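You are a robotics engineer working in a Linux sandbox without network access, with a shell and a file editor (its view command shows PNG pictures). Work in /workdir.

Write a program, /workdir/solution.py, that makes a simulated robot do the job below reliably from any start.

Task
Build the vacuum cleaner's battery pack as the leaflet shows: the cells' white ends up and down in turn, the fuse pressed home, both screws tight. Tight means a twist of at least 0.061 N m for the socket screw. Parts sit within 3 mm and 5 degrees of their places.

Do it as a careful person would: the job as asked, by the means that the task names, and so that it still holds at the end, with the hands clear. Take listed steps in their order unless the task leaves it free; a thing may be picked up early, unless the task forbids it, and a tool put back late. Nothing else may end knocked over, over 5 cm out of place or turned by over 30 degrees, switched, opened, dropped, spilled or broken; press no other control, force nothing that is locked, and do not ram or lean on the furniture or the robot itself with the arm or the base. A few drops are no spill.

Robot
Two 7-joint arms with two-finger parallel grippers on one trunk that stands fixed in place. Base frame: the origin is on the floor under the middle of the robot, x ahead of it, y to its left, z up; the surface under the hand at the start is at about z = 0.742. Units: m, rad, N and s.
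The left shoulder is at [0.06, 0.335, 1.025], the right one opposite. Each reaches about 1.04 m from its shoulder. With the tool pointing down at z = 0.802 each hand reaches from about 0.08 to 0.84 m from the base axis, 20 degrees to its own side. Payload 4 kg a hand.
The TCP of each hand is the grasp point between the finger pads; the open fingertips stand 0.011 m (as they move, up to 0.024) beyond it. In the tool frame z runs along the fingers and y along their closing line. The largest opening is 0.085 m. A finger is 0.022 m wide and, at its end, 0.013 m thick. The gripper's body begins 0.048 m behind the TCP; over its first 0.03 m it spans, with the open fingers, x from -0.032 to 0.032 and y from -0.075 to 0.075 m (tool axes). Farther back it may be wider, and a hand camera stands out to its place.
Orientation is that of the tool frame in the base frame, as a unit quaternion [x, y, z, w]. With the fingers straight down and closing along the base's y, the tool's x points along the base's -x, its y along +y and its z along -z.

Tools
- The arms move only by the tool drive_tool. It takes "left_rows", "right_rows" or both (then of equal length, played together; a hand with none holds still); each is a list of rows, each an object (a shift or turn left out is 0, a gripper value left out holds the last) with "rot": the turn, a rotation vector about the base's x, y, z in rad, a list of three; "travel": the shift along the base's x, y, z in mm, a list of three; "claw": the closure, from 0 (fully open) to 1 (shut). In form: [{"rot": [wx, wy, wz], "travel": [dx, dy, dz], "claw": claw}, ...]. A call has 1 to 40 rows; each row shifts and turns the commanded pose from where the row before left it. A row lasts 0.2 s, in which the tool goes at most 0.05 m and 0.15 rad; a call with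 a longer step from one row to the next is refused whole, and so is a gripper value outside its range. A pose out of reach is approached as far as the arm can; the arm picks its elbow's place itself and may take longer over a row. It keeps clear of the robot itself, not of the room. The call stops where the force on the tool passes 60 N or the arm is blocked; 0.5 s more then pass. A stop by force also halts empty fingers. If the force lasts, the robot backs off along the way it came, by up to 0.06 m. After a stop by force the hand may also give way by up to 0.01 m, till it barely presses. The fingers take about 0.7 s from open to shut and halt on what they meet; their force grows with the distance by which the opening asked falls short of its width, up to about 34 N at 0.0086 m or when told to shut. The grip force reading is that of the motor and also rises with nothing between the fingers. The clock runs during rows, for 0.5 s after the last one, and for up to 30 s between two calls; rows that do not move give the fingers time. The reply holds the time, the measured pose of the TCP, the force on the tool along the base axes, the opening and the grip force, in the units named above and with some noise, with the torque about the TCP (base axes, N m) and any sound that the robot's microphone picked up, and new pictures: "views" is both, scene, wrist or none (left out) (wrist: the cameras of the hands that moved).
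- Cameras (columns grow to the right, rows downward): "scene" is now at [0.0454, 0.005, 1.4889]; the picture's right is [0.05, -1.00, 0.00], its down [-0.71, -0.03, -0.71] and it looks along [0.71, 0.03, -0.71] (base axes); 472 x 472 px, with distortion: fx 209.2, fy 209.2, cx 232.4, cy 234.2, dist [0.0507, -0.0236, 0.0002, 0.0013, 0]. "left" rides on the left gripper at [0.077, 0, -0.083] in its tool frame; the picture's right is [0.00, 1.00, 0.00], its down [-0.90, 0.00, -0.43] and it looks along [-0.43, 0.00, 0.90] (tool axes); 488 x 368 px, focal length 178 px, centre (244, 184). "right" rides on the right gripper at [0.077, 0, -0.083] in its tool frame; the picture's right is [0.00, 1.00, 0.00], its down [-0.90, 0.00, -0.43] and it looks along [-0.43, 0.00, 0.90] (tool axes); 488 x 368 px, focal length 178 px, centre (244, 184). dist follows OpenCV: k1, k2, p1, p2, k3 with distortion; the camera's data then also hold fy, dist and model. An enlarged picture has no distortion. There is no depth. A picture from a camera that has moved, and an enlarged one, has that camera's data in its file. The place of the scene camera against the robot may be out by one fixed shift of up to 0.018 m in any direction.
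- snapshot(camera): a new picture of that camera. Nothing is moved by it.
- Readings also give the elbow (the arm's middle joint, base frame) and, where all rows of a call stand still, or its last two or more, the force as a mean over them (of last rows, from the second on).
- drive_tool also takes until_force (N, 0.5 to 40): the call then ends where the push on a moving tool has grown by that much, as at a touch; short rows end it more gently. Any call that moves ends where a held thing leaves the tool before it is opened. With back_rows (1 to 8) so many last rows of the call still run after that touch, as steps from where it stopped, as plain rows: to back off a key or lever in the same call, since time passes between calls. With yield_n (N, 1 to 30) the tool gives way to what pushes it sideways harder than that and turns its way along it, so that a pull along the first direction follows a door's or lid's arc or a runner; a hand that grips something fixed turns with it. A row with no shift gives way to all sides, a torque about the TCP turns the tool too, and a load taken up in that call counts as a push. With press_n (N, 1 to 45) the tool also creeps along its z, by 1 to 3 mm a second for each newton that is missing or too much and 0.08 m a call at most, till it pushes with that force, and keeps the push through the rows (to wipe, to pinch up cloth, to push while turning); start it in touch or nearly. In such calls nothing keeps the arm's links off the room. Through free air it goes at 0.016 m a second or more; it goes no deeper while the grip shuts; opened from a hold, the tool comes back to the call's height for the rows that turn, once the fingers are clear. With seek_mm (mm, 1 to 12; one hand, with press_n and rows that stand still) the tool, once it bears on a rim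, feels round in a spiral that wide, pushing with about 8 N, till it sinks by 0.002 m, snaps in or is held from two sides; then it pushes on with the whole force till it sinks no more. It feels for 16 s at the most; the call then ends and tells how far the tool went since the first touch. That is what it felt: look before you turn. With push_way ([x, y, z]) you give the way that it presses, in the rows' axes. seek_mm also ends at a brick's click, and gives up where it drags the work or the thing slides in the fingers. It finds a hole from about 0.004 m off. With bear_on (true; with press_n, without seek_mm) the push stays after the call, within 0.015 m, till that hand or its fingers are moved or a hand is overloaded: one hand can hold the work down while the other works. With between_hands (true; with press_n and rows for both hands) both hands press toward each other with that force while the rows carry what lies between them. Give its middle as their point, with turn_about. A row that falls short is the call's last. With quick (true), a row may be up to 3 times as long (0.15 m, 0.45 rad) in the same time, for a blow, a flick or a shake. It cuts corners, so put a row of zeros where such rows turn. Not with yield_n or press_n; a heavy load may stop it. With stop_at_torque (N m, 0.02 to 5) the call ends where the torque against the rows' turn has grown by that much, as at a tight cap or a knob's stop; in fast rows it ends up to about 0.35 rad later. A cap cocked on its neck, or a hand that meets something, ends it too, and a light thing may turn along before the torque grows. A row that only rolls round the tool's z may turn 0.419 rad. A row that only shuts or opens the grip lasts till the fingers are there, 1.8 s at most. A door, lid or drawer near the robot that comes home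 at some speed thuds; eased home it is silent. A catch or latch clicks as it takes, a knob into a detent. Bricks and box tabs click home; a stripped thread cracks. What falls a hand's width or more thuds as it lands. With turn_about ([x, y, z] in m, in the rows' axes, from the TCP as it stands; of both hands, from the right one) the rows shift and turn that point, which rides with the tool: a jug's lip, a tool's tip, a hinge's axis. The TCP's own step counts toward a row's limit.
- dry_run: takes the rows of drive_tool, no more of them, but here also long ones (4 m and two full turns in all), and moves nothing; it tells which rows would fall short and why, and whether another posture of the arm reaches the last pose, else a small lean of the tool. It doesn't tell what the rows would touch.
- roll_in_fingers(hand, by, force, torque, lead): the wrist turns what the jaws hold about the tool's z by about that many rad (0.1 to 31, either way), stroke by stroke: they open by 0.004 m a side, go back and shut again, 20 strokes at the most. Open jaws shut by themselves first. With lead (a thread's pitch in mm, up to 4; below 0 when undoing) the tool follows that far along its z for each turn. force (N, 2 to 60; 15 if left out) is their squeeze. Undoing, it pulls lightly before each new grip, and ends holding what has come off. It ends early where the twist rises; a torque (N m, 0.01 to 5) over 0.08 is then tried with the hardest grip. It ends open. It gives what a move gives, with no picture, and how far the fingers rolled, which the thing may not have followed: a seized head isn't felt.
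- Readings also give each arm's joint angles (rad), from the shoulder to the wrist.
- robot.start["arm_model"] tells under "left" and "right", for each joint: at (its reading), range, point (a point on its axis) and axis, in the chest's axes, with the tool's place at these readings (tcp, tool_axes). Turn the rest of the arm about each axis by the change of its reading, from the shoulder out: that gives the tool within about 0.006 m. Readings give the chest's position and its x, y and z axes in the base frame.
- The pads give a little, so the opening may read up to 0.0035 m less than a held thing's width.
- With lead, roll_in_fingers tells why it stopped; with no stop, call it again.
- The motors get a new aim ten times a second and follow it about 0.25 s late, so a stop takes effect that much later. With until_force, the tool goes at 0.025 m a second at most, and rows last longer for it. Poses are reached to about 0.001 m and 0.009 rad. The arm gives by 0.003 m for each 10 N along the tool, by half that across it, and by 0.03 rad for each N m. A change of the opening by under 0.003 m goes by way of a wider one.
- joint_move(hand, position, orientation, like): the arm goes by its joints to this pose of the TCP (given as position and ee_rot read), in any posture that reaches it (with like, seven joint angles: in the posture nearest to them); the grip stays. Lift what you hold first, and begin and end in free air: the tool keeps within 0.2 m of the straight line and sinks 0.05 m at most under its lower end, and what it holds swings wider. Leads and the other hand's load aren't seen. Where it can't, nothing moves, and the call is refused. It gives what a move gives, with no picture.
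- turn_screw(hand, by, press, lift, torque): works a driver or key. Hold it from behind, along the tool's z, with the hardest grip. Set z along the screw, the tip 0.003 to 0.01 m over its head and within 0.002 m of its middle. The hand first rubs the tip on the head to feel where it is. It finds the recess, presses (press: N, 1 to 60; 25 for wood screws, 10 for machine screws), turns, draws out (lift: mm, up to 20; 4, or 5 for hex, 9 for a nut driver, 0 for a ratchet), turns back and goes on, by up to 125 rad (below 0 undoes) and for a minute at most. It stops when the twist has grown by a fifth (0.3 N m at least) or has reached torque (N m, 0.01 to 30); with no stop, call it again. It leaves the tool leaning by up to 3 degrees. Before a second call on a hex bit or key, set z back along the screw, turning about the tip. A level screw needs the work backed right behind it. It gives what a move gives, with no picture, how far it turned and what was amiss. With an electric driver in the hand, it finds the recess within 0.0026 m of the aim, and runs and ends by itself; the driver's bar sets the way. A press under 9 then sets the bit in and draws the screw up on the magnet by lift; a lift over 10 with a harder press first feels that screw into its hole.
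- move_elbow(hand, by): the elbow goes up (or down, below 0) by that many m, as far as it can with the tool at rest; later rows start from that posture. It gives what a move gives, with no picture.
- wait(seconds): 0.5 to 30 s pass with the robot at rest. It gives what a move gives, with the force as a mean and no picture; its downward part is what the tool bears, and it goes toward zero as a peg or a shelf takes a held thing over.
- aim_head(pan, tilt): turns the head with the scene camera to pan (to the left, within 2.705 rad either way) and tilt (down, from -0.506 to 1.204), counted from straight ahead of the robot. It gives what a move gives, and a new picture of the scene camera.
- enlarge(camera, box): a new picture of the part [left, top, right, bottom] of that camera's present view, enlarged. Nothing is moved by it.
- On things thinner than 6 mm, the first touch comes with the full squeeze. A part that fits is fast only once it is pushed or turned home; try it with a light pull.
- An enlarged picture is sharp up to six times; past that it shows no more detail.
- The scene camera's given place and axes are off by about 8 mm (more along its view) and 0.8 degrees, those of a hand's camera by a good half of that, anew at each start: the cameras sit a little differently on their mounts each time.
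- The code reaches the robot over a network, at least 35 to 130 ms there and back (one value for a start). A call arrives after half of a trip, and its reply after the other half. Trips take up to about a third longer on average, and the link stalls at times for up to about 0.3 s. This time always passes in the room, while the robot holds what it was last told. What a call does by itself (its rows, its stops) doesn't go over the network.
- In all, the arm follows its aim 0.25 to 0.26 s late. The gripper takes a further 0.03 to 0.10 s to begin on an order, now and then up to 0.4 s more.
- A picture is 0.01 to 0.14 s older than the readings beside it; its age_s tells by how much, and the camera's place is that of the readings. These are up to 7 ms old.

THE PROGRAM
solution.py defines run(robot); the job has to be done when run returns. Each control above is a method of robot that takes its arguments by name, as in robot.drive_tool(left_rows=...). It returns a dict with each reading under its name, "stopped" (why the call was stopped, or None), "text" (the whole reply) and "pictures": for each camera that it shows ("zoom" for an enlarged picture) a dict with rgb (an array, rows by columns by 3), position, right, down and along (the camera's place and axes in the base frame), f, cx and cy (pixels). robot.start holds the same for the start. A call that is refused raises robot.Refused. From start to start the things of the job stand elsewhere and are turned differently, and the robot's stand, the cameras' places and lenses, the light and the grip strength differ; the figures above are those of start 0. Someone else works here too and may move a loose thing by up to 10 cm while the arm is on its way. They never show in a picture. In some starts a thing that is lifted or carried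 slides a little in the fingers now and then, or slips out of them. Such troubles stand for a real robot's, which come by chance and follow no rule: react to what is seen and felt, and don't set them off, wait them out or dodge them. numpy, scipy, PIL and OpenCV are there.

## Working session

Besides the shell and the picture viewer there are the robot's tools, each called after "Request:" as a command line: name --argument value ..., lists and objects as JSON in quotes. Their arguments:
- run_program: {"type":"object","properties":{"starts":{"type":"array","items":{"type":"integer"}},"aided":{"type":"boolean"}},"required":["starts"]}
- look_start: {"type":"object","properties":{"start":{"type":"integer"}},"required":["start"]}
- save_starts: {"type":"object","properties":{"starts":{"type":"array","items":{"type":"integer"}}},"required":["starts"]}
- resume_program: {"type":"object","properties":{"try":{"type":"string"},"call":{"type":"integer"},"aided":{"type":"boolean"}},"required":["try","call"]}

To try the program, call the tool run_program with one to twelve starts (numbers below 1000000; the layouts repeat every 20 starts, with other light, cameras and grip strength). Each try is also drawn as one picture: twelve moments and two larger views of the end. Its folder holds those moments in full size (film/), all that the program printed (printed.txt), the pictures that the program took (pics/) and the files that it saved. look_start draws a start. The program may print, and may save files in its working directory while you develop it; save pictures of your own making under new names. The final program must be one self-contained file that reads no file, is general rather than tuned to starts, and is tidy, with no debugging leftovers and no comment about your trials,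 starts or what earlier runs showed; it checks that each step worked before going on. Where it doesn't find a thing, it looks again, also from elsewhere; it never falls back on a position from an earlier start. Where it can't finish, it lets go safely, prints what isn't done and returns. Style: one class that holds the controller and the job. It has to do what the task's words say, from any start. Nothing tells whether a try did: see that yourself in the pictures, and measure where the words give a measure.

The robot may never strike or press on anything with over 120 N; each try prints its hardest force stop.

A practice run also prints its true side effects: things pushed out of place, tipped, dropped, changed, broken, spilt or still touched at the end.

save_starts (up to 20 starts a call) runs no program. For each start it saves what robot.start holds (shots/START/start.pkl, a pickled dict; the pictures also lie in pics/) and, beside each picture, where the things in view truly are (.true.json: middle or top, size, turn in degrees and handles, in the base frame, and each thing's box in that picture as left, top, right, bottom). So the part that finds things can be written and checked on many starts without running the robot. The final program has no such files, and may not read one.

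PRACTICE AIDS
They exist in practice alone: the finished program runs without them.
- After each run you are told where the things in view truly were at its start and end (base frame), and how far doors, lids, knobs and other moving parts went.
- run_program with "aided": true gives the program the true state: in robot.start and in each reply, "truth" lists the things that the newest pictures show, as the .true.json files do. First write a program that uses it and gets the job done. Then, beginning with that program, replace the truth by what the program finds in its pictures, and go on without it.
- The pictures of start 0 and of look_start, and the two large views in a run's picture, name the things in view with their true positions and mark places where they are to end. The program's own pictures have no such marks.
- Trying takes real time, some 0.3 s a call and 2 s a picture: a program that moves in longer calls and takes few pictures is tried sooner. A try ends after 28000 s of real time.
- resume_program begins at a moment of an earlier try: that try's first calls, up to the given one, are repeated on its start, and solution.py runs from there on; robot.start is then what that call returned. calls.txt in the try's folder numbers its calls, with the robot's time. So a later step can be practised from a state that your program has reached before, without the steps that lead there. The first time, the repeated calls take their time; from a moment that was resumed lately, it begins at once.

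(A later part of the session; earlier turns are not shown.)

Request:
run_program --starts '[6,11,3,8]' --aided true

```text
start 6: the program ran to its end; ended at 715 s after 402 calls; force stops 0; side effects: pk driver is still touched; picture: runs/022_start6/film.png
truly, at the start (base frame, m): lower cell carrier middle [0.346, 0.356, 0.748], turned -99.0 degrees; pack cell middle [0.442, -0.035, 0.755], turned -96.0 degrees; pack cell middle [0.439, -0.067, 0.755], turned -96.0 degrees; pack cell middle [0.435, -0.1, 0.755], turned -96.0 degrees; pack cell middle [0.432, -0.133, 0.755], turned -96.0 degrees; pack cell middle [0.428, -0.166, 0.755], turned -96.0 degrees; pack cell middle [0.425, -0.199, 0.755], turned -96.0 degrees; upper cell carrier middle [0.512, 0.249, 0.75], turned -100.0 degrees; protection board middle [0.386, 0.382, 0.746], turned 81.0 degrees; pack hood middle [0.625, 0.387, 0.787], turned 87.0 degrees; pack fuse middle [0.648, 0.263, 0.744], turned 6.0 degrees; socket screw middle [0.374, 0.238, 0.752], turned -106.0 degrees; socket screw middle [0.348, 0.006, 0.752], turned -60.0 degrees; hex screwdriver middle [0.546, -0.119, 0.823], turned -67.0 degrees; board rest middle [0.5, 0.395, 0.748], turned -90.0 degrees; new cell tray middle [0.433, -0.117, 0.747], turned -96.0 degrees
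truly, at the end (base frame, m): lower cell carrier middle [0.346, 0.356, 0.748], turned -99.0 degrees; pack cell middle [0.442, -0.035, 0.755], turned -96.0 degrees; pack cell middle [0.439, -0.067, 0.755], turned -96.0 degrees; pack cell middle [0.435, -0.1, 0.755], turned -96.0 degrees; pack cell middle [0.432, -0.133, 0.755], turned -96.0 degrees; pack cell middle [0.428, -0.166, 0.755], turned -96.0 degrees; pack cell middle [0.425, -0.199, 0.755], turned -96.0 degrees; upper cell carrier middle [0.512, 0.249, 0.75], turned -100.0 degrees; protection board middle [0.386, 0.382, 0.746], turned 81.0 degrees; pack hood middle [0.446, 0.147, 0.806], turned 90.0 degrees; pack fuse middle [0.648, 0.263, 0.744], turned 6.0 degrees; socket screw middle [0.446, 0.077, 0.853], turned 134.0 degrees; socket screw middle [0.446, 0.226, 0.837], turned -78.0 degrees; hex screwdriver middle [0.446, 0.078, 0.935], turned 62.0 degrees; pack base middle [0.446, 0.153, 0.799], turned -90.0 degrees; screw block middle [0.555, 0.005, 0.748], turned -90.0 degrees
calls 402 pictures 34 sim 714.5 real 1583

start 11: the program ran to its end; ended at 753 s after 402 calls; force stops 0; side effects: pk driver is still touched; pk screw0 does not stay where it was left; pk hood does not stay where it was left; pk screw1 does not stay where it was left; picture: runs/022_start11/film.png
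truly, at the start (base frame, m): lower cell carrier middle [0.312, 0.375, 0.748], turned 78.0 degrees; pack cell middle [0.316, -0.1, 0.755], turned -78.0 degrees; pack cell middle [0.322, -0.132, 0.755], turned -78.0 degrees; pack cell middle [0.329, -0.164, 0.755], turned -78.0 degrees; pack cell middle [0.336, -0.197, 0.755], turned -78.0 degrees; pack cell middle [0.342, -0.229, 0.755], turned -78.0 degrees; pack cell middle [0.349, -0.261, 0.755], turned -78.0 degrees; upper cell carrier middle [0.31, 0.19, 0.75], turned 84.0 degrees; protection board middle [0.325, 0.399, 0.76], turned 58.0 degrees; pack hood middle [0.551, 0.411, 0.787], turned -117.0 degrees; pack fuse middle [0.466, 0.152, 0.744], turned 33.0 degrees; socket screw middle [0.42, -0.159, 0.752], turned -69.0 degrees; hex screwdriver middle [0.514, -0.141, 0.823], turned -109.0 degrees; board rest middle [0.45, 0.345, 0.748], turned -90.0 degrees; screwdriver stand middle [0.514, -0.143, 0.765], turned -109.0 degrees; new cell tray middle [0.332, -0.18, 0.747], turned -78.0 degrees
truly, at the end (base frame, m): lower cell carrier middle [0.312, 0.375, 0.748], turned 78.0 degrees; pack cell middle [0.316, -0.1, 0.755], turned -78.0 degrees; pack cell middle [0.322, -0.132, 0.755], turned -78.0 degrees; pack cell middle [0.329, -0.164, 0.755], turned -78.0 degrees; pack cell middle [0.336, -0.197, 0.755], turned -78.0 degrees; pack cell middle [0.342, -0.229, 0.755], turned -78.0 degrees; pack cell middle [0.349, -0.261, 0.755], turned -78.0 degrees; upper cell carrier middle [0.31, 0.19, 0.75], turned 84.0 degrees; protection board middle [0.325, 0.399, 0.76], turned 58.0 degrees; pack hood middle [0.395, 0.098, 0.805], turned -91.0 degrees; pack fuse middle [0.466, 0.152, 0.744], turned 33.0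 degrees; socket screw middle [0.394, 0.027, 0.851], turned 64.0 degrees; socket screw middle [0.396, 0.176, 0.837], turned -112.0 degrees; hex screwdriver middle [0.395, 0.029, 0.932], turned 53.0 degrees; pack base middle [0.395, 0.104, 0.798], turned -91.0 degrees; screw block middle [0.505, -0.045, 0.748], turned -90.0 degrees
calls 402 pictures 34 sim 753.0 real 1739

start 3: the program ran to its end; ended at 826 s after 446 calls; force stops 0; side effects: pk driver is still touched; pk screw0 does not stay where it was left; pk screw1 does not stay where it was left; pk hood does not stay where it was left; picture: runs/022_start3/film.png
truly, at the start (base frame, m): lower cell carrier middle [0.394, 0.405, 0.748], turned -131.0 degrees; pack cell middle [0.432, -0.083, 0.755], turned -101.0 degrees; pack cell middle [0.426, -0.116, 0.755], turned -101.0 degrees; pack cell middle [0.42, -0.148, 0.755], turned -101.0 degrees; pack cell middle [0.414, -0.181, 0.755], turned -101.0 degrees; pack cell middle [0.408, -0.213, 0.755], turned -101.0 degrees; pack cell middle [0.402, -0.246, 0.755], turned -101.0 degrees; upper cell carrier middle [0.374, 0.108, 0.75], turned 83.0 degrees; protection board middle [0.382, 0.286, 0.747], turned 10.0 degrees; pack hood middle [0.559, 0.437, 0.787], turned 95.0 degrees; pack fuse middle [0.66, 0.137, 0.744], turned -127.0 degrees; socket screw middle [0.606, 0.008, 0.752], turned -33.0 degrees; socket screw middle [0.546, 0.092, 0.752], turned -80.0 degrees; board rest middle [0.5, 0.345, 0.748], turned -90.0 degrees; fuse block middle [0.565, 0.145, 0.747], turned -90.0 degrees; pack base middle [0.445, 0.112, 0.79], turned -90.0 degrees
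truly, at the end (base frame, m): lower cell carrier middle [0.394, 0.405, 0.748], turned -131.0 degrees; pack cell middle [0.432, -0.083, 0.755], turned -101.0 degrees; pack cell middle [0.426, -0.116, 0.755], turned -101.0 degrees; pack cell middle [0.42, -0.148, 0.755], turned -101.0 degrees; pack cell middle [0.414, -0.181, 0.755], turned -101.0 degrees; pack cell middle [0.408, -0.213, 0.755], turned -101.0 degrees; pack cell middle [0.402, -0.246, 0.755], turned -101.0 degrees; upper cell carrier middle [0.374, 0.108, 0.75], turned 83.0 degrees; protection board middle [0.382, 0.286, 0.747], turned 10.0 degrees; pack hood middle [0.445, 0.098, 0.809], turned 89.0 degrees; pack fuse middle [0.66, 0.137, 0.744], turned -127.0 degrees; socket screw middle [0.448, 0.178, 0.839], turned -119.0 degrees; socket screw middle [0.444, 0.029, 0.858], turned 158.0 degrees; hex screwdriver middle [0.444, 0.029, 0.938], turned 88.0 degrees; pack base middle [0.445, 0.104, 0.802], turned -91.0 degrees; screw block middle [0.555, -0.045, 0.748], turned -90.0 degrees
calls 446 pictures 34 sim 825.9 real 2095

start 8: the program ran to its end; ended at 839 s after 469 calls; force stops 0; side effects: pk driver is still touched; picture: runs/022_start8/film.png
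truly, at the start (base frame, m): lower cell carrier middle [0.393, 0.296, 0.748], turned -91.0 degrees; pack cell middle [0.478, -0.152, 0.755], turned -90.0 degrees; pack cell middle [0.478, -0.185, 0.755], turned -90.0 degrees; pack cell middle [0.478, -0.218, 0.755], turned -90.0 degrees; pack cell middle [0.478, -0.251, 0.755], turned -90.0 degrees; pack cell middle [0.479, -0.284, 0.755], turned -90.0 degrees; pack cell middle [0.479, -0.317, 0.755], turned -90.0 degrees; upper cell carrier middle [0.402, 0.028, 0.75], turned -116.0 degrees; protection board middle [0.501, 0.288, 0.747], turned 96.0 degrees; pack hood middle [0.643, 0.309, 0.787], turned -81.0 degrees; pack fuse middle [0.676, 0.189, 0.744], turned 62.0 degrees; socket screw middle [0.392, -0.083, 0.752], turned 54.0 degrees; socket screw middle [0.432, -0.076, 0.752], turned 46.0 degrees; board rest middle [0.55, 0.295, 0.748], turned -90.0 degrees; pack base middle [0.495, 0.062, 0.79], turned -90.0 degrees; fuse block middle [0.615, 0.095, 0.747], turned -90.0 degrees
truly, at the end (base frame, m): lower cell carrier middle [0.393, 0.296, 0.748], turned -91.0 degrees; pack cell middle [0.478, -0.152, 0.755], turned -90.0 degrees; pack cell middle [0.478, -0.185, 0.755], turned -90.0 degrees; pack cell middle [0.478, -0.218, 0.755], turned -90.0 degrees; pack cell middle [0.478, -0.251, 0.755], turned -90.0 degrees; pack cell middle [0.479, -0.284, 0.755], turned -90.0 degrees; pack cell middle [0.479, -0.317, 0.755], turned -90.0 degrees; upper cell carrier middle [0.402, 0.028, 0.75], turned -116.0 degrees; protection board middle [0.501, 0.288, 0.747], turned 96.0 degrees; pack hood middle [0.496, 0.046, 0.806], turned 89.0 degrees; pack fuse middle [0.662, 0.159, 0.744], turned 103.0 degrees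; socket screw middle [0.496, -0.024, 0.853], turned -24.0 degrees; hex screwdriver middle [0.497, -0.023, 0.934], turned -96.0 degrees; pack base middle [0.496, 0.052, 0.799], turned -91.0 degrees; screw block middle [0.605, -0.095, 0.748], turned -90.0 degrees; board rest middle [0.55, 0.295, 0.748], turned -90.0 degrees
Setback in install hood: the hood has slipped out of the left hand
calls 468 pictures 39 sim 839.3 real 1833
```

```bash
cd /workdir; for s in 6 11; do echo == $s; sed -n '/STEP tighten screw 1/,$p' runs/022_start$s/log.txt | grep -E " S |VARIANT|SETBACK|heard|sound|crack" | sed -E 's/^\[[0-9]+ t=([0-9]+) r=[0-9]+\] +S/\1/; s/  +/ /g; s/stroke None/str/; s/, /,/g; s/screw //; s/hood 99\/0//' | cut -c1-170; done
```

```text
== 6
[132 t=268 r=532] VARIANT 12 5.24 0
316 start tip [ -0.8 0.9 112.2] tw 2.49 [-0.3,-0.1,-0.5] -0.04  [0.5 1.1] top 109 yaw -68 tilt 0 drv foot 112 yaw -9 tilt 2
318 down tip [ -0. -0.2 108.6] tw 2.49 [-1.8,1.0,12.8] 0.0 hood 100/0 [0.5 1.1] top 109 yaw -68 tilt 0 drv foot 108 yaw -9 tilt 1
326 str tip [ 0.8 -0.4 107.7] tw -2.31 [-0.1,-0.2,11.5] 0.02 hood 100/0 [1.5 0.1] top 108 yaw -6 tilt 0 drv foot 108 yaw 50 tilt 2
329 lifted tip [ -1.5 -0.1 107.2] tw -2.28 [0.3,-1.8,-0.1] 0.02  [0.5 1.1] top 108 yaw -4 tilt 0 drv foot 107 yaw 53 tilt 1
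339 down tip [ 0.1 0.1 107.9] tw 1.89 [-0.1,-0.4,12.6] -0.02 
348 str tip [ 1.1 -0.8 107.1] tw -2.49 [-1.3,-0.2,11.1] 0.03 hood 100/0 [1.5 0.1] top 108 yaw 59 tilt 0 drv foot 107 yaw 53 tilt 2
359 down tip [ 0.2 -0.6 107.3] tw 2.00 [-1.6,-0.8,14.2] 0.0 
368 str tip [ 1.3 -1.2 106.6] tw -2.42 [-0.2,-0.2,10.7] 0.04  [1.5 0.1] top 107 yaw 123 tilt 0 drv foot 107 yaw 55 tilt 1
379 down tip [ -0.2 1.4 103.6] tw 2.03 [-2.3,-0.6,13.6] -0.01 
387 str tip [ -0.6 -0.7 103.2] tw -2.38 [-1.3,0.1,10.1] -0.01 hood 100/0 [1.5 0.1] top 106 yaw -174 tilt 0 drv foot 103 yaw 58 tilt 1
390 lifted tip [ -0.9 0.3 103.1] tw -2.35 [0.4,-1.6,-0.8] 0.0 hood 100/0 [1.5 1.1] top 107 yaw -172 tilt 0 drv foot 103 yaw 60 tilt 1
400 down tip [ 0.7 0.3 105.9] tw 2.08 [-1.1,-0.4,12.6] 0.03 
409 str tip [ 1.4 -0.4 105.4] tw -2.34 [-1.6,0.1,11.7] 0.0 hood 100/0 [1.5 1.1] top 106 yaw -110 tilt 0 drv foot 105 yaw 60 tilt 1
420 down tip [ -0.2 1.5 102.4] tw 2.12 [0.3,1.1,7.6] -0.02 
429 str tip [ -0.1 -0.4 101.7] tw -2.29 [-2.1,-0.3,12.5] -0.01 hood 100/0 [1.5 1.1] top 105 yaw -47 tilt 0 drv foot 102 yaw 62 tilt 1
440 down tip [ 0.5 -0.6 104.6] tw 2.15 [0.1,-0.8,12.3] -0.03 
449 str tip [ 1.1 -0.7 103.9] tw -2.25 [-0.2,0.4,10.5] 0.0  [1.5 0.1] top 104 yaw 17 tilt 0 drv foot 104 yaw 64 tilt 2
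460 down tip [ 0.2 0.7 101.1] tw 2.19 [-1.4,1.0,8.3] -0.02 
464 stroke stopped in row 13 (left hand): the torqu tip [ 2.1 0.6 101. ] tw 0.86 [-0.2,0.1,1.3] 0.01  [0.5 0.1] top 104 yaw -79 tilt 0 drv foot 101 yaw -90 tilt 1
465 held tip [ 2.3 0.8 101. ] tw 0.86 [-0.8,-0.3,0.2] 0.02 
468 back tip [ 2.3 0.8 101. ] tw 0.88 [-1.0,-0.1,-0.3] 0.01 
470 back tip [ 2.2 0.6 101. ] tw 0.90 [-0.6,-0.9,-1.1] -0.06 
472 back tip [ 2.5 1. 100.9] tw 0.93 [-0.2,0.3,0.3] 0.0 
474 up tip [ 2.8 1. 104. ] tw 0.93 [0.6,0.2,-1.1] 0.0  [1.5 0.1] top 104 yaw -79 tilt 0 drv foot 104 yaw -85 tilt 1
477 up tip [ 2.7 0.9 105.9] tw 0.94 [0.2,-0.1,-0.4] 0.02  [1.5 0.1] top 104 yaw -79 tilt 0 drv foot 106 yaw -85 tilt 1
479 up tip [ 2.3 1. 108.6] tw 0.94 [0.6,0.4,0.0] 0.0  [1.5 0.1] top 104 yaw -79 tilt 0 drv foot 109 yaw -85 tilt 1
481 end tip [ 2.3 1.3 123.3] tw 0.96 [-0.5,-0.8,-1.2] 0.04  [1.5 0.1] top 104 yaw -79 tilt 0 drv foot 123 yaw -85 tilt 1
[250 t=481 r=1092] VARIANT 8 4.8 0
497 start tip [ 0. 0.1 112.5] tw 2.45 [-0.1,0.5,-0.7] 0.0  [ 1.6 -0.5] top 109 yaw -154 tilt 0 drv foot 112 yaw -4 tilt 2
498 down tip [ 1. -0.5 108.7] tw 2.44 [-1.3,-0.2,10.4] 0.02  [ 1.6 -0.5] top 109 yaw -154 tilt 0 drv foot 108 yaw -4 tilt 2
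506 str tip [ 0.6 -2. 108. ] tw -1.62 [-0.3,0.2,6.0] -0.02  [ 1.6 -0.5] top 108 yaw -68 tilt 0 drv foot 108 yaw 81 tilt 2
509 lifted tip [ -1.2 -0.6 110.1] tw -1.58 [0.4,0.4,-0.3] -0.01  [ 1.6 -0.5] top 109 yaw -66 tilt 0 drv foot 110 yaw 83 tilt 1
519 down tip [ 0.3 -0.6 108.1] tw 2.44 [-0.8,-0.9,7.7] 0.0 
527 str tip [ 1.1 -1.8 107.6] tw -1.62 [-2.1,-0.4,6.5] -0.03  [ 1.6 -0.5] top 108 yaw 20 tilt 0 drv foot 107 yaw 83 tilt 1
538 down tip [ 0.8 -0.3 107.4] tw 2.47 [-2.4,-0.3,9.7] 0.01 
545 str tip [ 0.8 -1.3 107. ] tw -1.58 [-1.0,-0.8,6.8] 0.0  [ 1.6 -0.5] top 107 yaw 108 tilt 0 drv foot 107 yaw 86 tilt 2
556 down tip [ 0.5 1.5 107. ] tw 2.52 [-1.8,-0.4,10.5] -0.02 
564 str tip [ 0.3 -1.5 106.3] tw -1.55 [-0.3,-2.5,8.0] -0.03  [ 0.6 -0.5] top 107 yaw -163 tilt 0 drv foot 106 yaw 88 tilt 1
567 lifted tip [ -0.3 0.2 108.5] tw -1.51 [1.0,0.0,-0.7] 0.01  [ 0.6 -0.5] top 107 yaw -161 tilt 0 drv foot 108 yaw 90 tilt 1
576 down tip [ 0.8 0.4 106.4] tw 2.50 [-0.8,0.6,9.9] -0.02 
584 str tip [ 0.3 -1. 105.8] tw -1.55 [-0.5,0.0,7.9] 0.0  [ 1.6 -0.5] top 106 yaw -75 tilt 0 drv foot 106 yaw 90 tilt 1
597 down tip [ 0.2 0.2 105.7] tw 2.54 [0.1,0.3,8.1] 0.03 
605 str tip [ 0.3 -1.4 105.3] tw -1.51 [-0.4,0.5,6.4] -0.02  [ 0.6 -0.5] top 105 yaw 15 tilt 0 drv foot 105 yaw 93 tilt 1
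616 down tip [ 1.4 0.2 105.3] tw 2.57 [-0.9,0.2,7.0] -0.01 
624 str tip [ 0.7 -0.8 104.7] tw -1.48 [-0.2,0.4,8.2] -0.02  [1.6 0.5] top 105 yaw 103 tilt 0 drv foot 104 yaw 95 tilt 1
634 down tip [ 1.4 -0.2 104.8] tw 2.62 [-1.9,0.9,10.5] 0.01 
642 str tip [ 1.2 -1.1 104. ] tw -1.44 [-1.2,1.1,7.3] 0.03  [1.6 0.5] top 104 yaw -154 tilt 0 drv foot 104 yaw 97 tilt 1
653 down tip [ 1. -0.8 104. ] tw 2.63 [-0.8,1.0,7.0] 0.01 
661 stroke stopped in row 35 (left hand): the torqu tip [ 1. -2.9 101.2] tw -1.10 [-0.2,0.2,1.4] 0.0  [ 0.6 -0.5] top 104 yaw -170 tilt 0 drv foot 101 yaw 120 tilt 1
662 held tip [ 1.1 -2.9 101.1] tw -1.10 [-0.1,-0.1,1.6] 0.0 
665 more tip [ 1.2 -3. 101.1] tw -1.17 [-1.2,-0.2,5.6] 0.03  [ 0.6 -0.5] top 104 yaw -170 tilt 0 drv foot 101 yaw 116 tilt 1
667 more tip [ 1. -3.3 100.9] tw -1.24 [-1.5,1.2,7.3] 0.12  [ 0.6 -0.5] top 104 yaw -174 tilt 0 drv foot 101 yaw 111 tilt 0
670 more tip [ 1. -3.3 100.9] tw -1.31 [-1.7,0.8,7.8] 0.17  [ 1.6 -0.5] top 104 yaw -178 tilt 0 drv foot 101 yaw 107 tilt 0
673 more tip [ 1.3 -3.6 101. ] tw -1.38 [-2.1,0.9,8.3] 0.16 hood 100/0 [ 1.6 -0.5] top 104 yaw 177 tilt 0 drv foot 101 yaw 102 tilt 0
675 more tip [ 1. -3.6 101.1] tw -1.45 [-2.3,0.4,8.1] 0.18 hood 100/0 [ 1.6 -0.5] top 104 yaw 173 tilt 0 drv foot 101 yaw 98 tilt 0
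678 more tip [ 0.9 -3.5 101.1] tw -1.52 [-3.2,1.3,8.4] 0.18 hood 100/0 [ 1.6 -0.5] top 104 yaw 168 tilt 0 drv foot 101 yaw 93 tilt 0
680 more tip [ 0.7 -3.5 101.3] tw -1.59 [-2.4,1.1,8.2] 0.27 hood 100/0 [ 1.6 -0.5] top 104 yaw 164 tilt 0 drv foot 101 yaw 89 tilt 0
683 more tip [ 0.6 -3.7 101.2] tw -1.66 [-2.0,0.7,6.8] 0.26 hood 100/0 [ 1.6 -0.5] top 104 yaw 160 tilt 0 drv foot 101 yaw 85 tilt 0
686 more tip [ 0.9 -3.3 101.5] tw -1.73 [-1.4,0.7,7.9] 0.24 hood 100/0 [ 1.6 -0.5] top 104 yaw 155 tilt 0 drv foot 101 yaw 80 tilt 0
688 more tip [ 0.8 -3.3 101.3] tw -1.79 [-1.7,1.5,5.6] 0.32 hood 100/0 [ 1.6 -1.5] top 104 yaw 151 tilt 0 drv foot 101 yaw 75 tilt 0
691 more tip [ 1. -2.6 101.3] tw -1.86 [0.0,1.6,5.1] 0.36 hood 100/0 [ 1.6 -0.5] top 104 yaw 147 tilt 0 drv foot 101 yaw 71 tilt 0
694 more tip [ 1.1 -2.9 101.3] tw -1.93 [-1.5,2.0,7.0] 0.33 hood 100/0 [ 1.6 -1.5] top 104 yaw 142 tilt 0 drv foot 101 yaw 67 tilt 0
696 more tip [ 1. -2.8 101.3] tw -2.00 [-1.8,1.1,7.4] 0.29 hood 100/0 [ 1.6 -1.5] top 104 yaw 138 tilt 0 drv foot 101 yaw 62 tilt 0
699 more tip [ 1.7 -2.7 101.2] tw -2.07 [-1.1,1.7,5.4] 0.33 hood 100/1 [ 1.6 -1.5] top 105 yaw 134 tilt 1 drv foot 101 yaw 58 tilt 1
701 back tip [ 1.8 -2.7 101.1] tw -2.05 [-1.3,1.9,6.9] 0.12 
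704 back tip [ 1.9 -2.6 101.1] tw -2.02 [-1.2,0.0,6.3] 0.01 
706 back tip [ 1.6 -2.6 101.1] tw -2.00 [-1.5,0.5,5.0] 0.0 
708 up tip [ 1.6 -2.7 101.1] tw -2.00 [-1.4,1.5,3.3] 0.0 hood 100/1 [ 1.6 -1.5] top 105 yaw 134 tilt 1 drv foot 101 yaw 62 tilt 1
711 up tip [ 1.8 -2.6 101.4] tw -2.00 [0.1,1.1,-2.2] 0.0 hood 100/1 [ 2.6 -1.5] top 105 yaw 134 tilt 1 drv foot 102 yaw 62 tilt 0
713 up tip [ 1.3 -2.3 104.4] tw -2.00 [-0.3,0.8,-1.5] 0.01 hood 102/0 [ 1.6 -0.5] top 107 yaw 134 tilt 0 drv foot 105 yaw 62 tilt 0
714 end tip [ 1. -3.8 119.8] tw -1.99 [1.1,0.9,-1.3] -0.01 hood 118/6 [ 1.6 -3.5] top 122 yaw 134 tilt 6 drv foot 120 yaw 62 tilt 0
== 11
[142 t=269 r=523] VARIANT 4 5.24 1
306 start tip [ 0.3 -0.3 112.8] tw 2.25 [-0.6,0.2,-0.6] -0.01  [-0.2 0. ] top 109 yaw -99 tilt 0 drv foot 113 yaw -173 tilt 0
307 down tip [ -0.7 0.3 108.2] tw 2.25 [-0.4,-0.3,1.6] -0.02  [-0.2 0. ] top 109 yaw -99 tilt 0 drv foot 108 yaw -173 tilt 0
316 str tip [ 0.3 -0.7 105.7] tw -2.52 [-0.2,-1.2,2.7] -0.02  [0.8 0. ] top 109 yaw 14 tilt 0 drv foot 105 yaw -113 tilt 0
318 lifted tip [ 0.4 -0.9 110.1] tw -2.48 [0.2,0.2,0.0] -0.01  [-0.2 0. ] top 109 yaw 15 tilt 0 drv foot 110 yaw -110 tilt 0
329 down tip [ 0.8 0.1 108.8] tw 2.29 [-0.6,-0.7,4.3] 0.02 
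347 seek tip [ -1.2 0.6 105.6] tw 2.28 [0.6,0.6,2.9] 0.01 
355 str tip [ -0.4 0.5 105. ] tw -2.48 [1.7,-1.2,2.4] 0.0  [-0.2 1. ] top 108 yaw 75 tilt 0 drv foot 105 yaw -110 tilt 1
367 down tip [ 0.4 0.7 108. ] tw 2.34 [-0.5,-0.3,4.3] -0.01 
384 seek tip [ -1.3 0.8 105. ] tw 2.34 [0.0,-0.4,4.6] 0.0 
393 str tip [ -0.9 0.5 104.3] tw -2.42 [0.5,0.7,3.1] 0.02  [-1.2 0. ] top 107 yaw 135 tilt 0 drv foot 104 yaw -107 tilt 1
405 down tip [ -0.8 0.7 104.3] tw 2.39 [0.3,0.0,1.0] -0.01 
414 str tip [ 0.2 0.8 103.7] tw -2.37 [0.5,-0.4,2.8] 0.0  [-0.2 1. ] top 107 yaw -159 tilt 0 drv foot 103 yaw -105 tilt 1
416 lifted tip [ -0.1 0.9 107.7] tw -2.33 [0.4,0.0,-0.6] -0.03  [-1.2 0. ] top 107 yaw -157 tilt 0 drv foot 107 yaw -102 tilt 1
425 down tip [ -0.3 0.4 103.7] tw 2.42 [-0.6,-0.7,2.8] 0.0 
433 str tip [ 0.3 0.4 103.2] tw -2.35 [-0.2,-0.2,4.6] -0.02  [-0.2 0. ] top 106 yaw -95 tilt 0 drv foot 103 yaw -102 tilt 1
443 down tip [ -0.1 -0. 103.1] tw 2.42 [-0.5,-0.6,2.7] 0.0 
452 str tip [ 0.3 -0.2 102.4] tw -2.35 [0.5,-0.2,2.8] -0.03  [-0.2 0. ] top 105 yaw -31 tilt 0 drv foot 102 yaw -100 tilt 1
463 down tip [ -0.1 -0.1 102.5] tw 2.46 [-0.7,-1.8,2.0] -0.04 
472 str tip [ 0.5 0.4 101.8] tw -2.31 [-0.4,-0.2,4.3] -0.03  [-0.2 0. ] top 105 yaw 32 tilt 0 drv foot 101 yaw -97 tilt 0
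483 down tip [ -0.1 -0.2 101.9] tw 2.49 [0.4,0.8,0.3] -0.01 
488 stroke stopped in row 19 (right hand): the torq tip [ -0.9 0.5 101.5] tw 0.09 [-0.5,0.2,1.1] 0.04  [-0.2 0. ] top 104 yaw -112 tilt 0 drv foot 101 yaw 56 tilt 0
489 held tip [ -0.9 0.4 101.5] tw 0.10 [-0.7,-0.5,0.3] -0.03 
491 back tip [ -0.4 0.4 101.4] tw 0.12 [-0.3,-0.7,0.0] -0.01 
494 back tip [ -0.5 0.5 101.3] tw 0.15 [-0.1,0.3,0.3] -0.01 
496 back tip [ -1. 0.2 101.6] tw 0.17 [1.0,-0.4,0.0] 0.01 
498 up tip [ -1.2 0.2 103.5] tw 0.18 [0.2,-0.6,0.2] 0.0  [-0.2 0. ] top 104 yaw -112 tilt 0 drv foot 103 yaw 61 tilt 0
500 up tip [ -1.3 0.3 106.4] tw 0.18 [-0.6,-1.5,-1.0] 0.0  [-0.2 0. ] top 104 yaw -112 tilt 0 drv foot 106 yaw 61 tilt 0
502 up tip [ -0.6 0.3 108.5] tw 0.18 [1.0,-1.0,-0.6] 0.0  [-0.2 0. ] top 104 yaw -112 tilt 0 drv foot 108 yaw 61 tilt 0
504 end tip [ -1.1 0.4 124.4] tw 0.19 [0.6,-0.1,-1.0] 0.0  [-0.2 0. ] top 104 yaw -112 tilt 0 drv foot 124 yaw 61 tilt 0
[255 t=504 r=1158] VARIANT 8 5.24 1
523 start tip [ -0.9 -0.3 112.1] tw 1.95 [0.5,0.3,0.5] 0.02  [-1.2 -0.2] top 109 yaw 136 tilt 0 drv foot 112 yaw -180 tilt 0
525 down tip [ -1.4 -0.1 105.9] tw 1.94 [-1.0,-0.2,7.0] 0.01  [-0.2 -0.2] top 109 yaw 131 tilt 0 drv foot 106 yaw -180 tilt 0
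533 str tip [ -0.8 0.1 105.4] tw -2.54 [-1.4,-0.4,7.3] 0.02  [-0.2 -0.2] top 108 yaw -168 tilt 0 drv foot 105 yaw -119 tilt 0
536 lifted tip [ -1.3 1.1 107.5] tw -2.50 [-0.5,0.0,-1.7] -0.01 hood 101/1 [-1.2 0.8] top 110 yaw -167 tilt 1 drv foot 107 yaw -117 tilt 0
546 down tip [ 0.8 0.4 108.2] tw 1.97 [-0.6,-2.1,9.4] -0.02 
564 seek tip [ 0.2 1.6 105.5] tw 2.00 [-1.4,-1.5,7.0] 0.01 
572 str tip [ 0.2 0.9 104.5] tw -2.49 [0.3,-1.9,7.5] 0.0  [0.8 0.8] top 108 yaw -107 tilt 0 drv foot 105 yaw -117 tilt 0
583 down tip [ -0.7 0.6 104.7] tw 1.99 [-1.1,-0.5,7.8] 0.02 
592 str tip [ -0.7 0.9 103.9] tw -2.48 [-1.2,-0.8,6.8] 0.01  [-0.2 0.8] top 107 yaw -45 tilt 0 drv foot 104 yaw -114 tilt 0
602 down tip [ -0.3 -0.1 103.9] tw 2.06 [0.0,-0.6,9.9] 0.02 
611 str tip [ 0.2 0.2 103.3] tw -2.43 [-1.2,-0.6,7.0] 0.01  [ 0.8 -0.2] top 106 yaw 17 tilt 0 drv foot 103 yaw -112 tilt 0
614 lifted tip [ 0.1 0.1 105.4] tw -2.39 [0.3,-0.6,0.2] 0.0  [-0.2 -0.2] top 106 yaw 19 tilt 0 drv foot 105 yaw -110 tilt 0
623 down tip [ -0.1 0.1 103.5] tw 2.12 [0.7,-0.7,9.5] 0.0 
632 str tip [ -0.1 0.2 102.8] tw -2.36 [-0.2,-1.0,8.0] 0.02  [ 0.8 -0.2] top 106 yaw 79 tilt 0 drv foot 103 yaw -110 tilt 0
643 down tip [ 1.7 0.4 105.7] tw 2.12 [-0.7,-0.8,8.8] 0.0 
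660 seek tip [ 0.2 1.2 102.6] tw 2.13 [-0.2,2.6,7.1] -0.01 
669 str tip [ 0.1 1.1 102.1] tw -2.34 [0.1,1.6,6.5] -0.02  [0.8 0.8] top 105 yaw 142 tilt 0 drv foot 102 yaw -107 tilt 1
680 down tip [ 0.6 0.3 101.9] tw 2.16 [-0.8,-1.4,7.7] 0.0 
688 str tip [ 0.4 0.5 101.1] tw -2.30 [-1.0,0.1,8.6] 0.0  [ 0.8 -0.2] top 104 yaw -156 tilt 0 drv foot 101 yaw -105 tilt 1
699 down tip [ -0.1 0. 101.6] tw 2.20 [-0.5,1.1,7.2] 0.02 
703 stroke stopped in row 11 (right hand): the torq tip [ 0.5 -0.3 101.2] tw 0.88 [-0.4,0.1,0.0] 0.01  [-0.2 -0.2] top 104 yaw 124 tilt 0 drv foot 101 yaw 112 tilt 0
704 held tip [ 0.3 -0.3 101.2] tw 0.88 [0.0,0.3,0.3] 0.02 
706 more tip [ 0.6 -0. 101.2] tw 0.81 [-0.8,-1.5,5.3] 0.09  [-0.2 -0.2] top 104 yaw 121 tilt 0 drv foot 101 yaw 107 tilt 0
709 more tip [ 0.6 -0. 101.2] tw 0.75 [-1.6,-2.0,7.7] 0.14  [-0.2 -0.2] top 104 yaw 117 tilt 0 drv foot 101 yaw 103 tilt 0
711 more tip [ 0.7 0.1 101.2] tw 0.69 [-1.3,-1.4,6.7] 0.12  [-0.2 -0.2] top 104 yaw 113 tilt 0 drv foot 101 yaw 98 tilt 0
714 more tip [ 0.4 0. 101.2] tw 0.62 [-0.3,-2.0,7.8] 0.12  [-0.2 -0.2] top 104 yaw 108 tilt 0 drv foot 101 yaw 94 tilt 0
716 more tip [ 0.4 0.2 101.2] tw 0.55 [0.0,-1.8,7.5] 0.11  [-0.2 -0.2] top 104 yaw 104 tilt 0 drv foot 101 yaw 89 tilt 0
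719 more tip [ 0.1 0.4 101.2] tw 0.48 [-0.4,-1.8,8.1] 0.18  [-0.2 -0.2] top 104 yaw 100 tilt 0 drv foot 101 yaw 85 tilt 0
721 more tip [ -0.1 0.7 101.1] tw 0.42 [-0.3,-1.9,6.8] 0.18  [-0.2 -0.2] top 104 yaw 95 tilt 0 drv foot 101 yaw 80 tilt 0
724 more tip [ -0.2 0.7 101.1] tw 0.35 [-1.2,-1.6,8.1] 0.26  [-0.2 0.8] top 104 yaw 91 tilt 0 drv foot 101 yaw 76 tilt 0
726 more tip [ -0.3 0.7 101.1] tw 0.29 [-2.1,-0.3,6.5] 0.22  [-0.2 0.8] top 104 yaw 86 tilt 0 drv foot 101 yaw 71 tilt 0
729 more tip [ -0.5 0.5 101.1] tw 0.22 [-1.2,-0.9,8.0] 0.26  [-0.2 0.8] top 104 yaw 82 tilt 0 drv foot 101 yaw 67 tilt 0
731 more tip [ -0.4 0.6 101. ] tw 0.15 [-0.8,-1.0,7.8] 0.29  [-0.2 0.8] top 104 yaw 78 tilt 0 drv foot 101 yaw 62 tilt 0
734 more tip [ -0.4 0.7 101. ] tw 0.09 [-0.5,-0.2,6.5] 0.33  [-0.2 0.8] top 104 yaw 73 tilt 0 drv foot 101 yaw 58 tilt 0
736 more tip [ -0.7 0.5 101.1] tw 0.02 [-0.2,-1.3,6.1] 0.31  [-0.2 0.8] top 104 yaw 69 tilt 0 drv foot 101 yaw 53 tilt 0
738 more tip [ -0.3 0.9 101.1] tw -0.04 [-0.8,-1.9,9.7] 0.34  [-0.2 0.8] top 104 yaw 65 tilt 0 drv foot 101 yaw 49 tilt 0
741 back tip [ -0.2 0.8 101.1] tw -0.02 [-2.0,0.0,7.8] 0.1 
743 back tip [ -0.3 0.7 101.1] tw -0.00 [-1.4,-0.5,8.9] 0.03 
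745 back tip [ -0.2 0.9 101.1] tw 0.02 [-0.7,-0.2,6.9] 0.01 
747 up tip [ 0.3 0.9 101.3] tw 0.03 [-0.8,-0.5,2.7] 0.0 hood 100/0 [-0.2 0.8] top 104 yaw 65 tilt 0 drv foot 101 yaw 53 tilt 1
750 up tip [ 0.5 0.4 101.8] tw 0.03 [-0.5,0.7,-1.2] -0.03 hood 100/0 [-0.2 -0.2] top 105 yaw 65 tilt 0 drv foot 102 yaw 53 tilt 1
752 up tip [ 0.6 0.5 103.4] tw 0.03 [-0.5,1.8,-2.0] 0.04 hood 101/0 [-0.2 -0.2] top 106 yaw 65 tilt 0 drv foot 103 yaw 53 tilt 0
753 end tip [ -0.7 -1.6 117.8] tw 0.04 [-0.3,-0.2,-1.5] 0.0 hood 116/6 [-1.2 -3.2] top 120 yaw 64 tilt 6 drv foot 118 yaw 53 tilt 1
```

```bash
cd /workdir && for s in 3 8; do echo == $s; sed -n '/STEP tighten screw 1/,$p' runs/022_start$s/log.txt | grep -E " S |VARIANT|SETBACK|heard|sound|crack" | grep -vE "S (more|back|down|held)" | sed -E 's/^\[[0-9]+ t=([0-9]+) r=[0-9]+\] +S/\1/; s/  +/ /g; s/stroke None/str/; s/, /,/g; s/screw //; s/hood (99|100)\/0//; s/drv foot [0-9]+ yaw [-0-9]+//; s/stopped in row//' | cut -c1-130; grep "S more" runs/022_start$s/log.txt | sed -E 's/.*\] (-?[0-9.]+) .*/\1/' | tr '\n' ' ' | cut -c1-200; done; grep -E "slipped|left the tool|RECOVER|find hood|heard" runs/022_start8/log.txt | cut -c1-200; grep -B8 -A3 "has slipped" runs/021_start9/log.txt | cut -c1-200 | head -30
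```

```text
== 3
[134 t=264 r=519] VARIANT 8 5.24 0
299 start tip [ 0.6 -0.3 111.7] tw 2.15 [0.6,0.6,-0.3] 0.0  [0.8 1.5] top 109 yaw -20 tilt 0  tilt 1
309 str tip [ 1.2 0.9 108.8] tw -2.71 [-0.6,-1.0,7.0] 0.03  [0.8 1.5] top 108 yaw 43 tilt 0  tilt 1
311 lifted tip [ 0.9 0.8 109.8] tw -2.67 [0.2,0.0,-0.5] -0.04  [0.8 1.5] top 108 yaw 45 tilt 0  tilt 1
330 str tip [ 0.9 0.3 108. ] tw -2.69 [0.2,-0.1,8.0] 0.03  [0.8 1.5] top 108 yaw 109 tilt 0  tilt 1
350 str tip [ 0.1 0.2 104.3] tw -2.65 [-1.0,-1.1,6.7] 0.0  [0.8 1.5] top 107 yaw -160 tilt 0  tilt 0
354 lifted tip [ -0.1 0.5 106.3] tw -2.62 [-0.3,-1.0,-1.5] 0.0  [-0.2 1.5] top 107 yaw -158 tilt 0  tilt 0
374 str tip [ -0. 0.6 103.6] tw -2.61 [-1.2,-0.7,7.7] 0.02  [-0.2 1.5] top 107 yaw -38 tilt 0  tilt 0
376 lifted tip [ -0.3 0.7 103.7] tw -2.57 [0.4,-0.8,-1.1] 0.01  [-0.2 1.5] top 107 yaw -36 tilt 0  tilt 0
395 str tip [ 0.5 0.2 107.4] tw -2.56 [-1.2,-2.4,7.5] 0.02 hood 103/1 [0.8 0.5] top 110 yaw -36 tilt 1  tilt 1
416 str tip [ -0.1 -0.1 110.9] tw -2.52 [-1.0,-0.6,7.2] -0.01 hood 107/3 [-0.2 0.5] top 114 yaw -33 tilt 3  tilt 0
437 str tip [ 0.1 -0.3 110.5] tw -2.50 [-0.8,-0.7,6.9] 0.0 hood 106/2 [-0.2 0.5] top 114 yaw -30 tilt 2  tilt 1
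458 str tip [ 0.1 2.1 111.2] tw -2.47 [-0.7,-0.2,7.0] 0.05 hood 107/2 [0.8 2.5] top 114 yaw -27 tilt 2  tilt 0
478 str tip [ 0.6 2.3 111.1] tw -2.44 [-1.6,-0.5,6.7] -0.01 hood 107/2 [0.8 2.5] top 114 yaw -25 tilt 2  tilt 0
498 str tip [ 0.9 2. 110.7] tw -2.41 [-2.0,-0.4,6.8] 0.01 hood 107/2 [0.8 3.5] top 114 yaw -22 tilt 2  tilt 1
501 lifted tip [ 0.7 0.5 112.1] tw -2.37 [-0.6,0.1,-0.6] 0.04 hood 107/2 [0.8 1.5] top 114 yaw -20 tilt 2  tilt 1
518 str tip [ 0.2 0.7 110.6] tw -2.38 [-1.5,-2.4,6.7] 0.0 hood 107/2 [-0.2 1.5] top 113 yaw -119 tilt 2  tilt 1
521 lifted tip [ 0.3 -0.1 111.2] tw -2.34 [0.2,0.0,-0.9] 0.0 hood 107/3 [-0.2 1.5] top 114 yaw -117 tilt 3  tilt 1
540 up tip [ 0.3 0.3 116.8] tw 2.63 [-1.0,0.6,-0.1] -0.04 hood 106/2 [-0.2 1.5] top 113 yaw -117 tilt 2  tilt 1
543 up tip [ 0.1 0.4 119.7] tw 2.63 [-0.2,0.6,-0.6] -0.01 hood 106/2 [-0.2 1.5] top 113 yaw -117 tilt 2  tilt 1
545 up tip [ 0.2 0.3 122.7] tw 2.63 [-1.3,-0.3,-0.5] 0.01 hood 106/2 [-0.2 1.5] top 113 yaw -117 tilt 2  tilt 1
546 end tip [ -0.6 0.1 136.9] tw 2.65 [-0.9,0.0,-0.4] -0.01 hood 106/2 [-0.2 1.5] top 113 yaw -117 tilt 2  tilt 1
[280 t=546 r=1439] VARIANT 4 5.24 0
573 start tip [ 0.1 -0.2 111.9] tw 1.95 [-0.1,0.4,-0.9] 0.01 hood 106/2 [-0.9 1. ] top 110 yaw -133 tilt 2  tilt 1
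583 str tip [ -0.3 0.3 109.6] tw -2.58 [1.0,0.3,2.6] -0.01 hood 106/2 [0.1 1. ] top 109 yaw -33 tilt 2  tilt 2
586 lifted tip [ -0.5 -0.1 113.7] tw -2.54 [0.0,0.9,0.0] -0.02 hood 106/2 [0.1 1. ] top 109 yaw -31 tilt 2  tilt 2
604 str tip [ -0.2 0.7 109.1] tw -2.59 [-0.8,-0.2,3.0] 0.02 hood 106/2 [0.1 1. ] top 109 yaw 76 tilt 2  tilt 2
624 str tip [ 1.6 0. 108.6] tw -2.53 [0.6,0.5,4.5] -0.01 hood 106/2 [0.1 1. ] top 108 yaw 162 tilt 2  tilt 2
644 str tip [ 0.4 0.7 108. ] tw -2.49 [0.0,-0.2,3.2] 0.06 hood 106/2 [0.1 1. ] top 107 yaw -85 tilt 2  tilt 2
647 lifted tip [ 0.8 1.1 112.3] tw -2.45 [0.2,0.5,0.3] 0.01 hood 106/2 [0.1 1. ] top 107 yaw -83 tilt 2  tilt 2
663 str tip [ 0.2 0.1 107.4] tw -2.44 [-0.5,-0.1,4.1] 0.0 hood 106/2 [0.1 1. ] top 107 yaw 28 tilt 2  tilt 2
683 str tip [ 0.1 -2.3 105.6] tw -2.44 [0.3,0.0,2.5] -0.02 hood 106/2 [1.1 1. ] top 106 yaw 138 tilt 2  tilt 1
703 str tip [ -0.2 -0.2 106.3] tw -2.36 [-0.6,-0.3,3.5] 0.01 hood 107/2 [1.1 2. ] top 106 yaw -122 tilt 2  tilt 2
721 str tip [ -0.3 -0.3 102.9] tw -2.35 [0.7,-0.2,2.3] -0.02 hood 108/3 [0.1 2. ] top 105 yaw -11 tilt 3  tilt 1
741 str tip [ -1.1 0.5 105.9] tw -2.28 [0.5,0.3,4.6] 0.01 hood 108/3 [3.1 2. ] top 105 yaw -120 tilt 3  tilt 1
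760 stroke  33 (right hand): the torq tip [ 1.1 -0.1 102.6] tw -1.68 [0.4,0.3,-0.2] 0.0 hood 107/2 [1.1 1. ] top 105 yaw -145 tilt
773 stroke  10 (right hand): the torq tip [ 0.5 0.5 102.4] tw 0.80 [-0.2,-0.3,0.2] 0.05 hood 106/2 [1.1 0. ] top 105 yaw -155 tilt
820 up tip [ -0.3 -0.4 103.1] tw -0.07 [-0.4,0.3,-2.3] -0.01 hood 106/2 [0.1 1. ] top 105 yaw 159 tilt 2  tilt 1
822 up tip [ -0.3 -0.2 105.5] tw -0.07 [0.1,0.5,-0.8] -0.04 hood 106/1 [0.1 1. ] top 108 yaw 159 tilt 1  tilt 1
824 up tip [ 0.7 -0. 108.2] tw -0.07 [0.6,-0.1,-1.9] -0.01 hood 106/0 [0.1 1. ] top 110 yaw 159 tilt 0  tilt 1
826 end tip [ -0.7 -0.4 124.2] tw -0.05 [-0.5,0.0,-2.3] 0.08 hood 123/8 [-0.9 -1. ] top 127 yaw 158 tilt 8  tilt 1
0.0 0.14 0.14 0.08 0.14 0.2 0.22 0.21 0.28 0.29 0.29 0.33 0.35 0.37 
== 8
[166 t=307 r=562] VARIANT 8 5.24 1
344 start tip [ 0.2 -0.1 111.8] tw 2.29 [0.2,1.0,0.3] 0.03  [0.2 0.1] top 109 yaw 51 tilt 0  tilt 2
353 str tip [ 0.4 0.4 111.1] tw -2.55 [-0.3,-0.9,8.0] -0.02  [0.2 1.1] top 108 yaw 112 tilt 0  tilt 2
356 lifted tip [ -0.3 0.1 112.1] tw -2.51 [0.1,0.1,-0.3] 0.02  [0.2 1.1] top 108 yaw 114 tilt 0  tilt 2
374 str tip [ 0.7 0.8 110.6] tw -2.50 [-0.7,-0.3,7.1] -0.04  [0.2 1.1] top 108 yaw 176 tilt 0  tilt 2
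391 str tip [ 0.7 0.6 109.7] tw -2.50 [-1.6,0.0,8.1] 0.04  [0.2 1.1] top 107 yaw -120 tilt 0  tilt 2
411 str tip [ 0.7 0.2 108.9] tw -2.44 [-1.1,-0.5,6.8] 0.01  [0.2 1.1] top 106 yaw -55 tilt 0  tilt 2
413 lifted tip [ 0.9 -0.1 109.3] tw -2.40 [-0.5,0.3,-0.8] -0.05  [0.2 1.1] top 107 yaw -53 tilt 0  tilt 2
432 str tip [ 0.9 0.6 108.5] tw -2.41 [-1.1,-0.8,7.1] 0.0  [0.2 1.1] top 106 yaw 9 tilt 0  tilt 3
451 str tip [ 0.5 0.9 107.9] tw -2.39 [-1.6,-1.5,6.9] -0.01  [0.2 2.1] top 105 yaw 73 tilt 0  tilt 3
480 seek tip [ -0.5 0.2 110.3] tw 2.49 [1.2,-0.3,7.0] 0.02 
489 str tip [ 0.3 0.7 109.4] tw -2.33 [1.1,0.7,7.6] -0.01  [-0.8 1.1] top 104 yaw 137 tilt 0  tilt 2
506 stroke  34 (right hand): the torq tip [ 0.3 -0.1 106.6] tw -1.86 [-0.5,0.3,0.7] 0.05  [-0.8 1.1] top 104 yaw 36 tilt 0  tilt 1
517 stroke  3 (right hand): the torqu tip [ -1.8 1.2 106.6] tw 1.91 [-0.6,0.9,1.8] 0.0  [-0.8 1.1] top 104 yaw 30 tilt 0  tilt 1
543 seek tip [ 0.3 0.6 109.5] tw 1.96 [0.5,-1.9,8.6] 0.01 
549 stroke  24 (right hand): the torq tip [ 0.8 0.6 106.2] tw -1.05 [-0.3,0.2,1.1] 0.0  [-0.8 1.1] top 104 yaw 23 tilt 0  tilt 1
575 seek tip [ -2.1 1.7 106.1] tw 1.85 [0.1,-0.8,6.1] 0.01 
576 stroke  3 (right hand): the torqu tip [ -1.9 2.2 105.9] tw 1.72 [-0.1,-0.1,0.3] 0.01  [0.2 2.1] top 104 yaw 16 tilt 0  tilt 1
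593 up tip [ -0.7 0.6 111.9] tw 2.85 [-0.6,-0.3,-0.9] -0.01  [0.2 1.1] top 104 yaw 16 tilt 0  tilt 2
596 up tip [ -0.5 0.6 114.8] tw 2.86 [-0.5,0.1,-1.3] 0.0  [0.2 1.1] top 104 yaw 16 tilt 0  tilt 2
598 up tip [ -0.6 0.7 116.5] tw 2.86 [0.0,0.5,-0.8] -0.01  [0.2 1.1] top 104 yaw 16 tilt 0  tilt 2
599 end tip [ -0.4 0.4 132.5] tw 2.88 [-0.7,0.4,-0.2] 0.01  [0.2 1.1] top 104 yaw 16 tilt 0  tilt 2
[313 t=599 r=1334] VARIANT 8 5.24 0
624 start tip [ 1. 0.1 111.7] tw 1.92 [-0.2,-0.6,0.3] -0.03  [-0.5 1. ] top 109 yaw 45 tilt 0  tilt 2
633 str tip [ -0.1 0.5 108.1] tw -2.62 [-0.5,0.1,6.3] 0.02  [-0.5 1. ] top 108 yaw 108 tilt 0  tilt 3
636 lifted tip [ 0.8 0.2 110. ] tw -2.58 [0.9,0.1,-0.5] 0.03  [-0.5 2. ] top 108 yaw 110 tilt 0  tilt 3
654 str tip [ 0.8 0.6 107.4] tw -2.59 [0.0,-0.3,7.4] -0.01  [0.5 1. ] top 108 yaw 174 tilt 0  tilt 3
673 str tip [ 0.7 0.8 106.8] tw -2.55 [-1.5,-0.3,7.8] 0.0  [0.5 2. ] top 107 yaw -122 tilt 0  tilt 3
692 str tip [ 0.9 0.3 106. ] tw -2.52 [-0.3,-0.2,7.7] 0.01  [0.5 1. ] top 106 yaw -59 tilt 0  tilt 3
695 lifted tip [ 0.6 -0.3 107.1] tw -2.48 [0.3,0.2,-0.1] -0.01  [0.5 1. ] top 107 yaw -56 tilt 0  tilt 3
713 str tip [ 0.9 0.9 105.5] tw -2.47 [-0.9,0.5,8.2] 0.02  [0.5 1. ] top 106 yaw 7 tilt 0  tilt 3
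732 str tip [ 0.6 0.7 105. ] tw -2.40 [-0.8,-1.0,8.8] -0.01  [0.5 2. ] top 105 yaw 72 tilt 0  tilt 3
735 lifted tip [ 0.1 -0.7 106.9] tw -2.37 [-0.8,0.1,-1.2] 0.0  [0.5 2. ] top 105 yaw 74 tilt 0  tilt 3
753 str tip [ 0.5 0.1 104.3] tw -2.37 [-0.6,0.1,7.8] 0.01  [0.5 1. ] top 104 yaw 136 tilt 0  tilt 3
772 str tip [ -0.2 0.4 104.1] tw -2.34 [-2.5,0.4,7.2] 0.04  [0.5 1. ] top 104 yaw 42 tilt 0  tilt 3
791 stroke  34 (right hand): the torq tip [ 2.1 -1.9 101.3] tw -1.78 [-1.1,1.3,0.9] -0.02  [-0.5 1. ] top 104 yaw 28 tilt 0  tilt 
834 up tip [ 1.2 0. 100.9] tw -2.70 [-1.1,1.3,3.2] 0.01  [ 0.5 -0. ] top 104 yaw -23 tilt 0  tilt 1
836 up tip [ 1.9 -1. 100.8] tw -2.70 [-0.1,1.9,-0.4] 0.01 hood 101/1 [ 1.5 -0. ] top 105 yaw -24 tilt 1  tilt 1
838 up tip [ 2.2 -1.5 103.3] tw -2.70 [0.5,1.5,-3.2] 0.03 hood 103/1 [ 1.5 -0. ] top 107 yaw -24 tilt 1  tilt 1
839 end tip [ 1.4 -3. 118.9] tw -2.70 [-0.6,-0.3,-1.3] 0.06 hood 118/6 [ 0.5 -3. ] top 122 yaw -24 tilt 6  tilt 1
0.02 0.07 0.08 0.1 0.19 0.2 0.2 0.25 0.31 0.29 0.29 0.36 0.31 0.39 
[20 t=30 r=80]   find hood [0.99, 0.31, 0.29, 0.17] [642.9 308.8   0. ] 
[27 t=67 r=113]   find hood [0.97, 0.97, 0.97, 0.97] [643.  308.6   0. ] err [ 0.  -0.4 -0.5] foot -0.0 tilt 0.0/0
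[45 t=144 r=326]   EXC drive_tool drive the hood has slipped out of the left hand
[45 t=144 r=326] SETBACK the hood has slipped out of the left hand
[45 t=144 r=326] RECOVER ('hood', 'left', 1)
[62 t=173 r=359]   find hood [0.94, 0.93, 0.28, 0.28] [660.1 268.8   0. ] err [ 0.1 -0.2 -0.5] foot -0.0 tilt 0.0/0
[741 t=1315 r=2367]   plan driver 0.73 left 13 left 13 ()
[745 t=1325 r=2382]   fit 150 measure_hold driver q=0.75 d [0.2 0.  5.4] [ 0.  -0.1 -0.1] err [-0.1  0.3  0.4] foot 0.9 tilt 0.1/1
[745 t=1325 r=2383]   fit 151 measure_hold driver q=0.75 d [ 0.2  0.  -0.6] [ 0.  -0.1 -0.1] err [-0.   0.3  0.4] foot 0.9 tilt 0.1/1
[745 t=1325 r=2384]   fit 152 measure_hold driver q=0.41 d [2.8 0.1 6.9] [ 0.  -1.5 -0.2] err [0.  2.1 4.9] foot 5.4 tilt 1.3/1
[745 t=1325 r=2384]   fit 153 measure_hold driver q=0.77 d [-4.8  0.   5.4] [ 0.  -0.1 -0.1] err [-0.1  0.3  0.4] foot 0.9 tilt 0.1/1
[745 t=1325 r=2385]   fit 154 measure_hold driver q=0.75 d [5.2 0.  5.4] [ 0.  -0.1 -0.1] err [-0.   0.3  0.4] foot 0.9 tilt 0.1/1
[745 t=1325 r=2386]   fit 155 measure_hold driver q=0.75 d [ 0.2  0.  -7.6] [ 0.  -0.1 -0.1] err [-0.1  0.3  0.4] foot 0.9 tilt 0.1/1
[745 t=1325 r=2386]   fit 156 measure_hold driver q=0.27 d [ 2.4  0.1 -2.9] [ 0.1 -5.5  0.4] err [ -0.2  -2.7 -10.1] foot -9.4 tilt 5.3/1
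[746 t=1332 r=2395]   EXC drive_tool drive the driver has slipped out of the left hand
[746 t=1332 r=2395] SETBACK the driver has slipped out of the left hand
[746 t=1332 r=2395] RECOVER ('driver', 'left', 13)
[747 t=1333 r=2396]   TEXT drive_tool None 
[756 t=1346 r=2411]   fit 157 check_pack screw q=0.00 d [0. 0. 0.] [ 0.  0. -0.] err [-0.3 -0.2  2.8] foot 3.3 tilt 0.1/0
```

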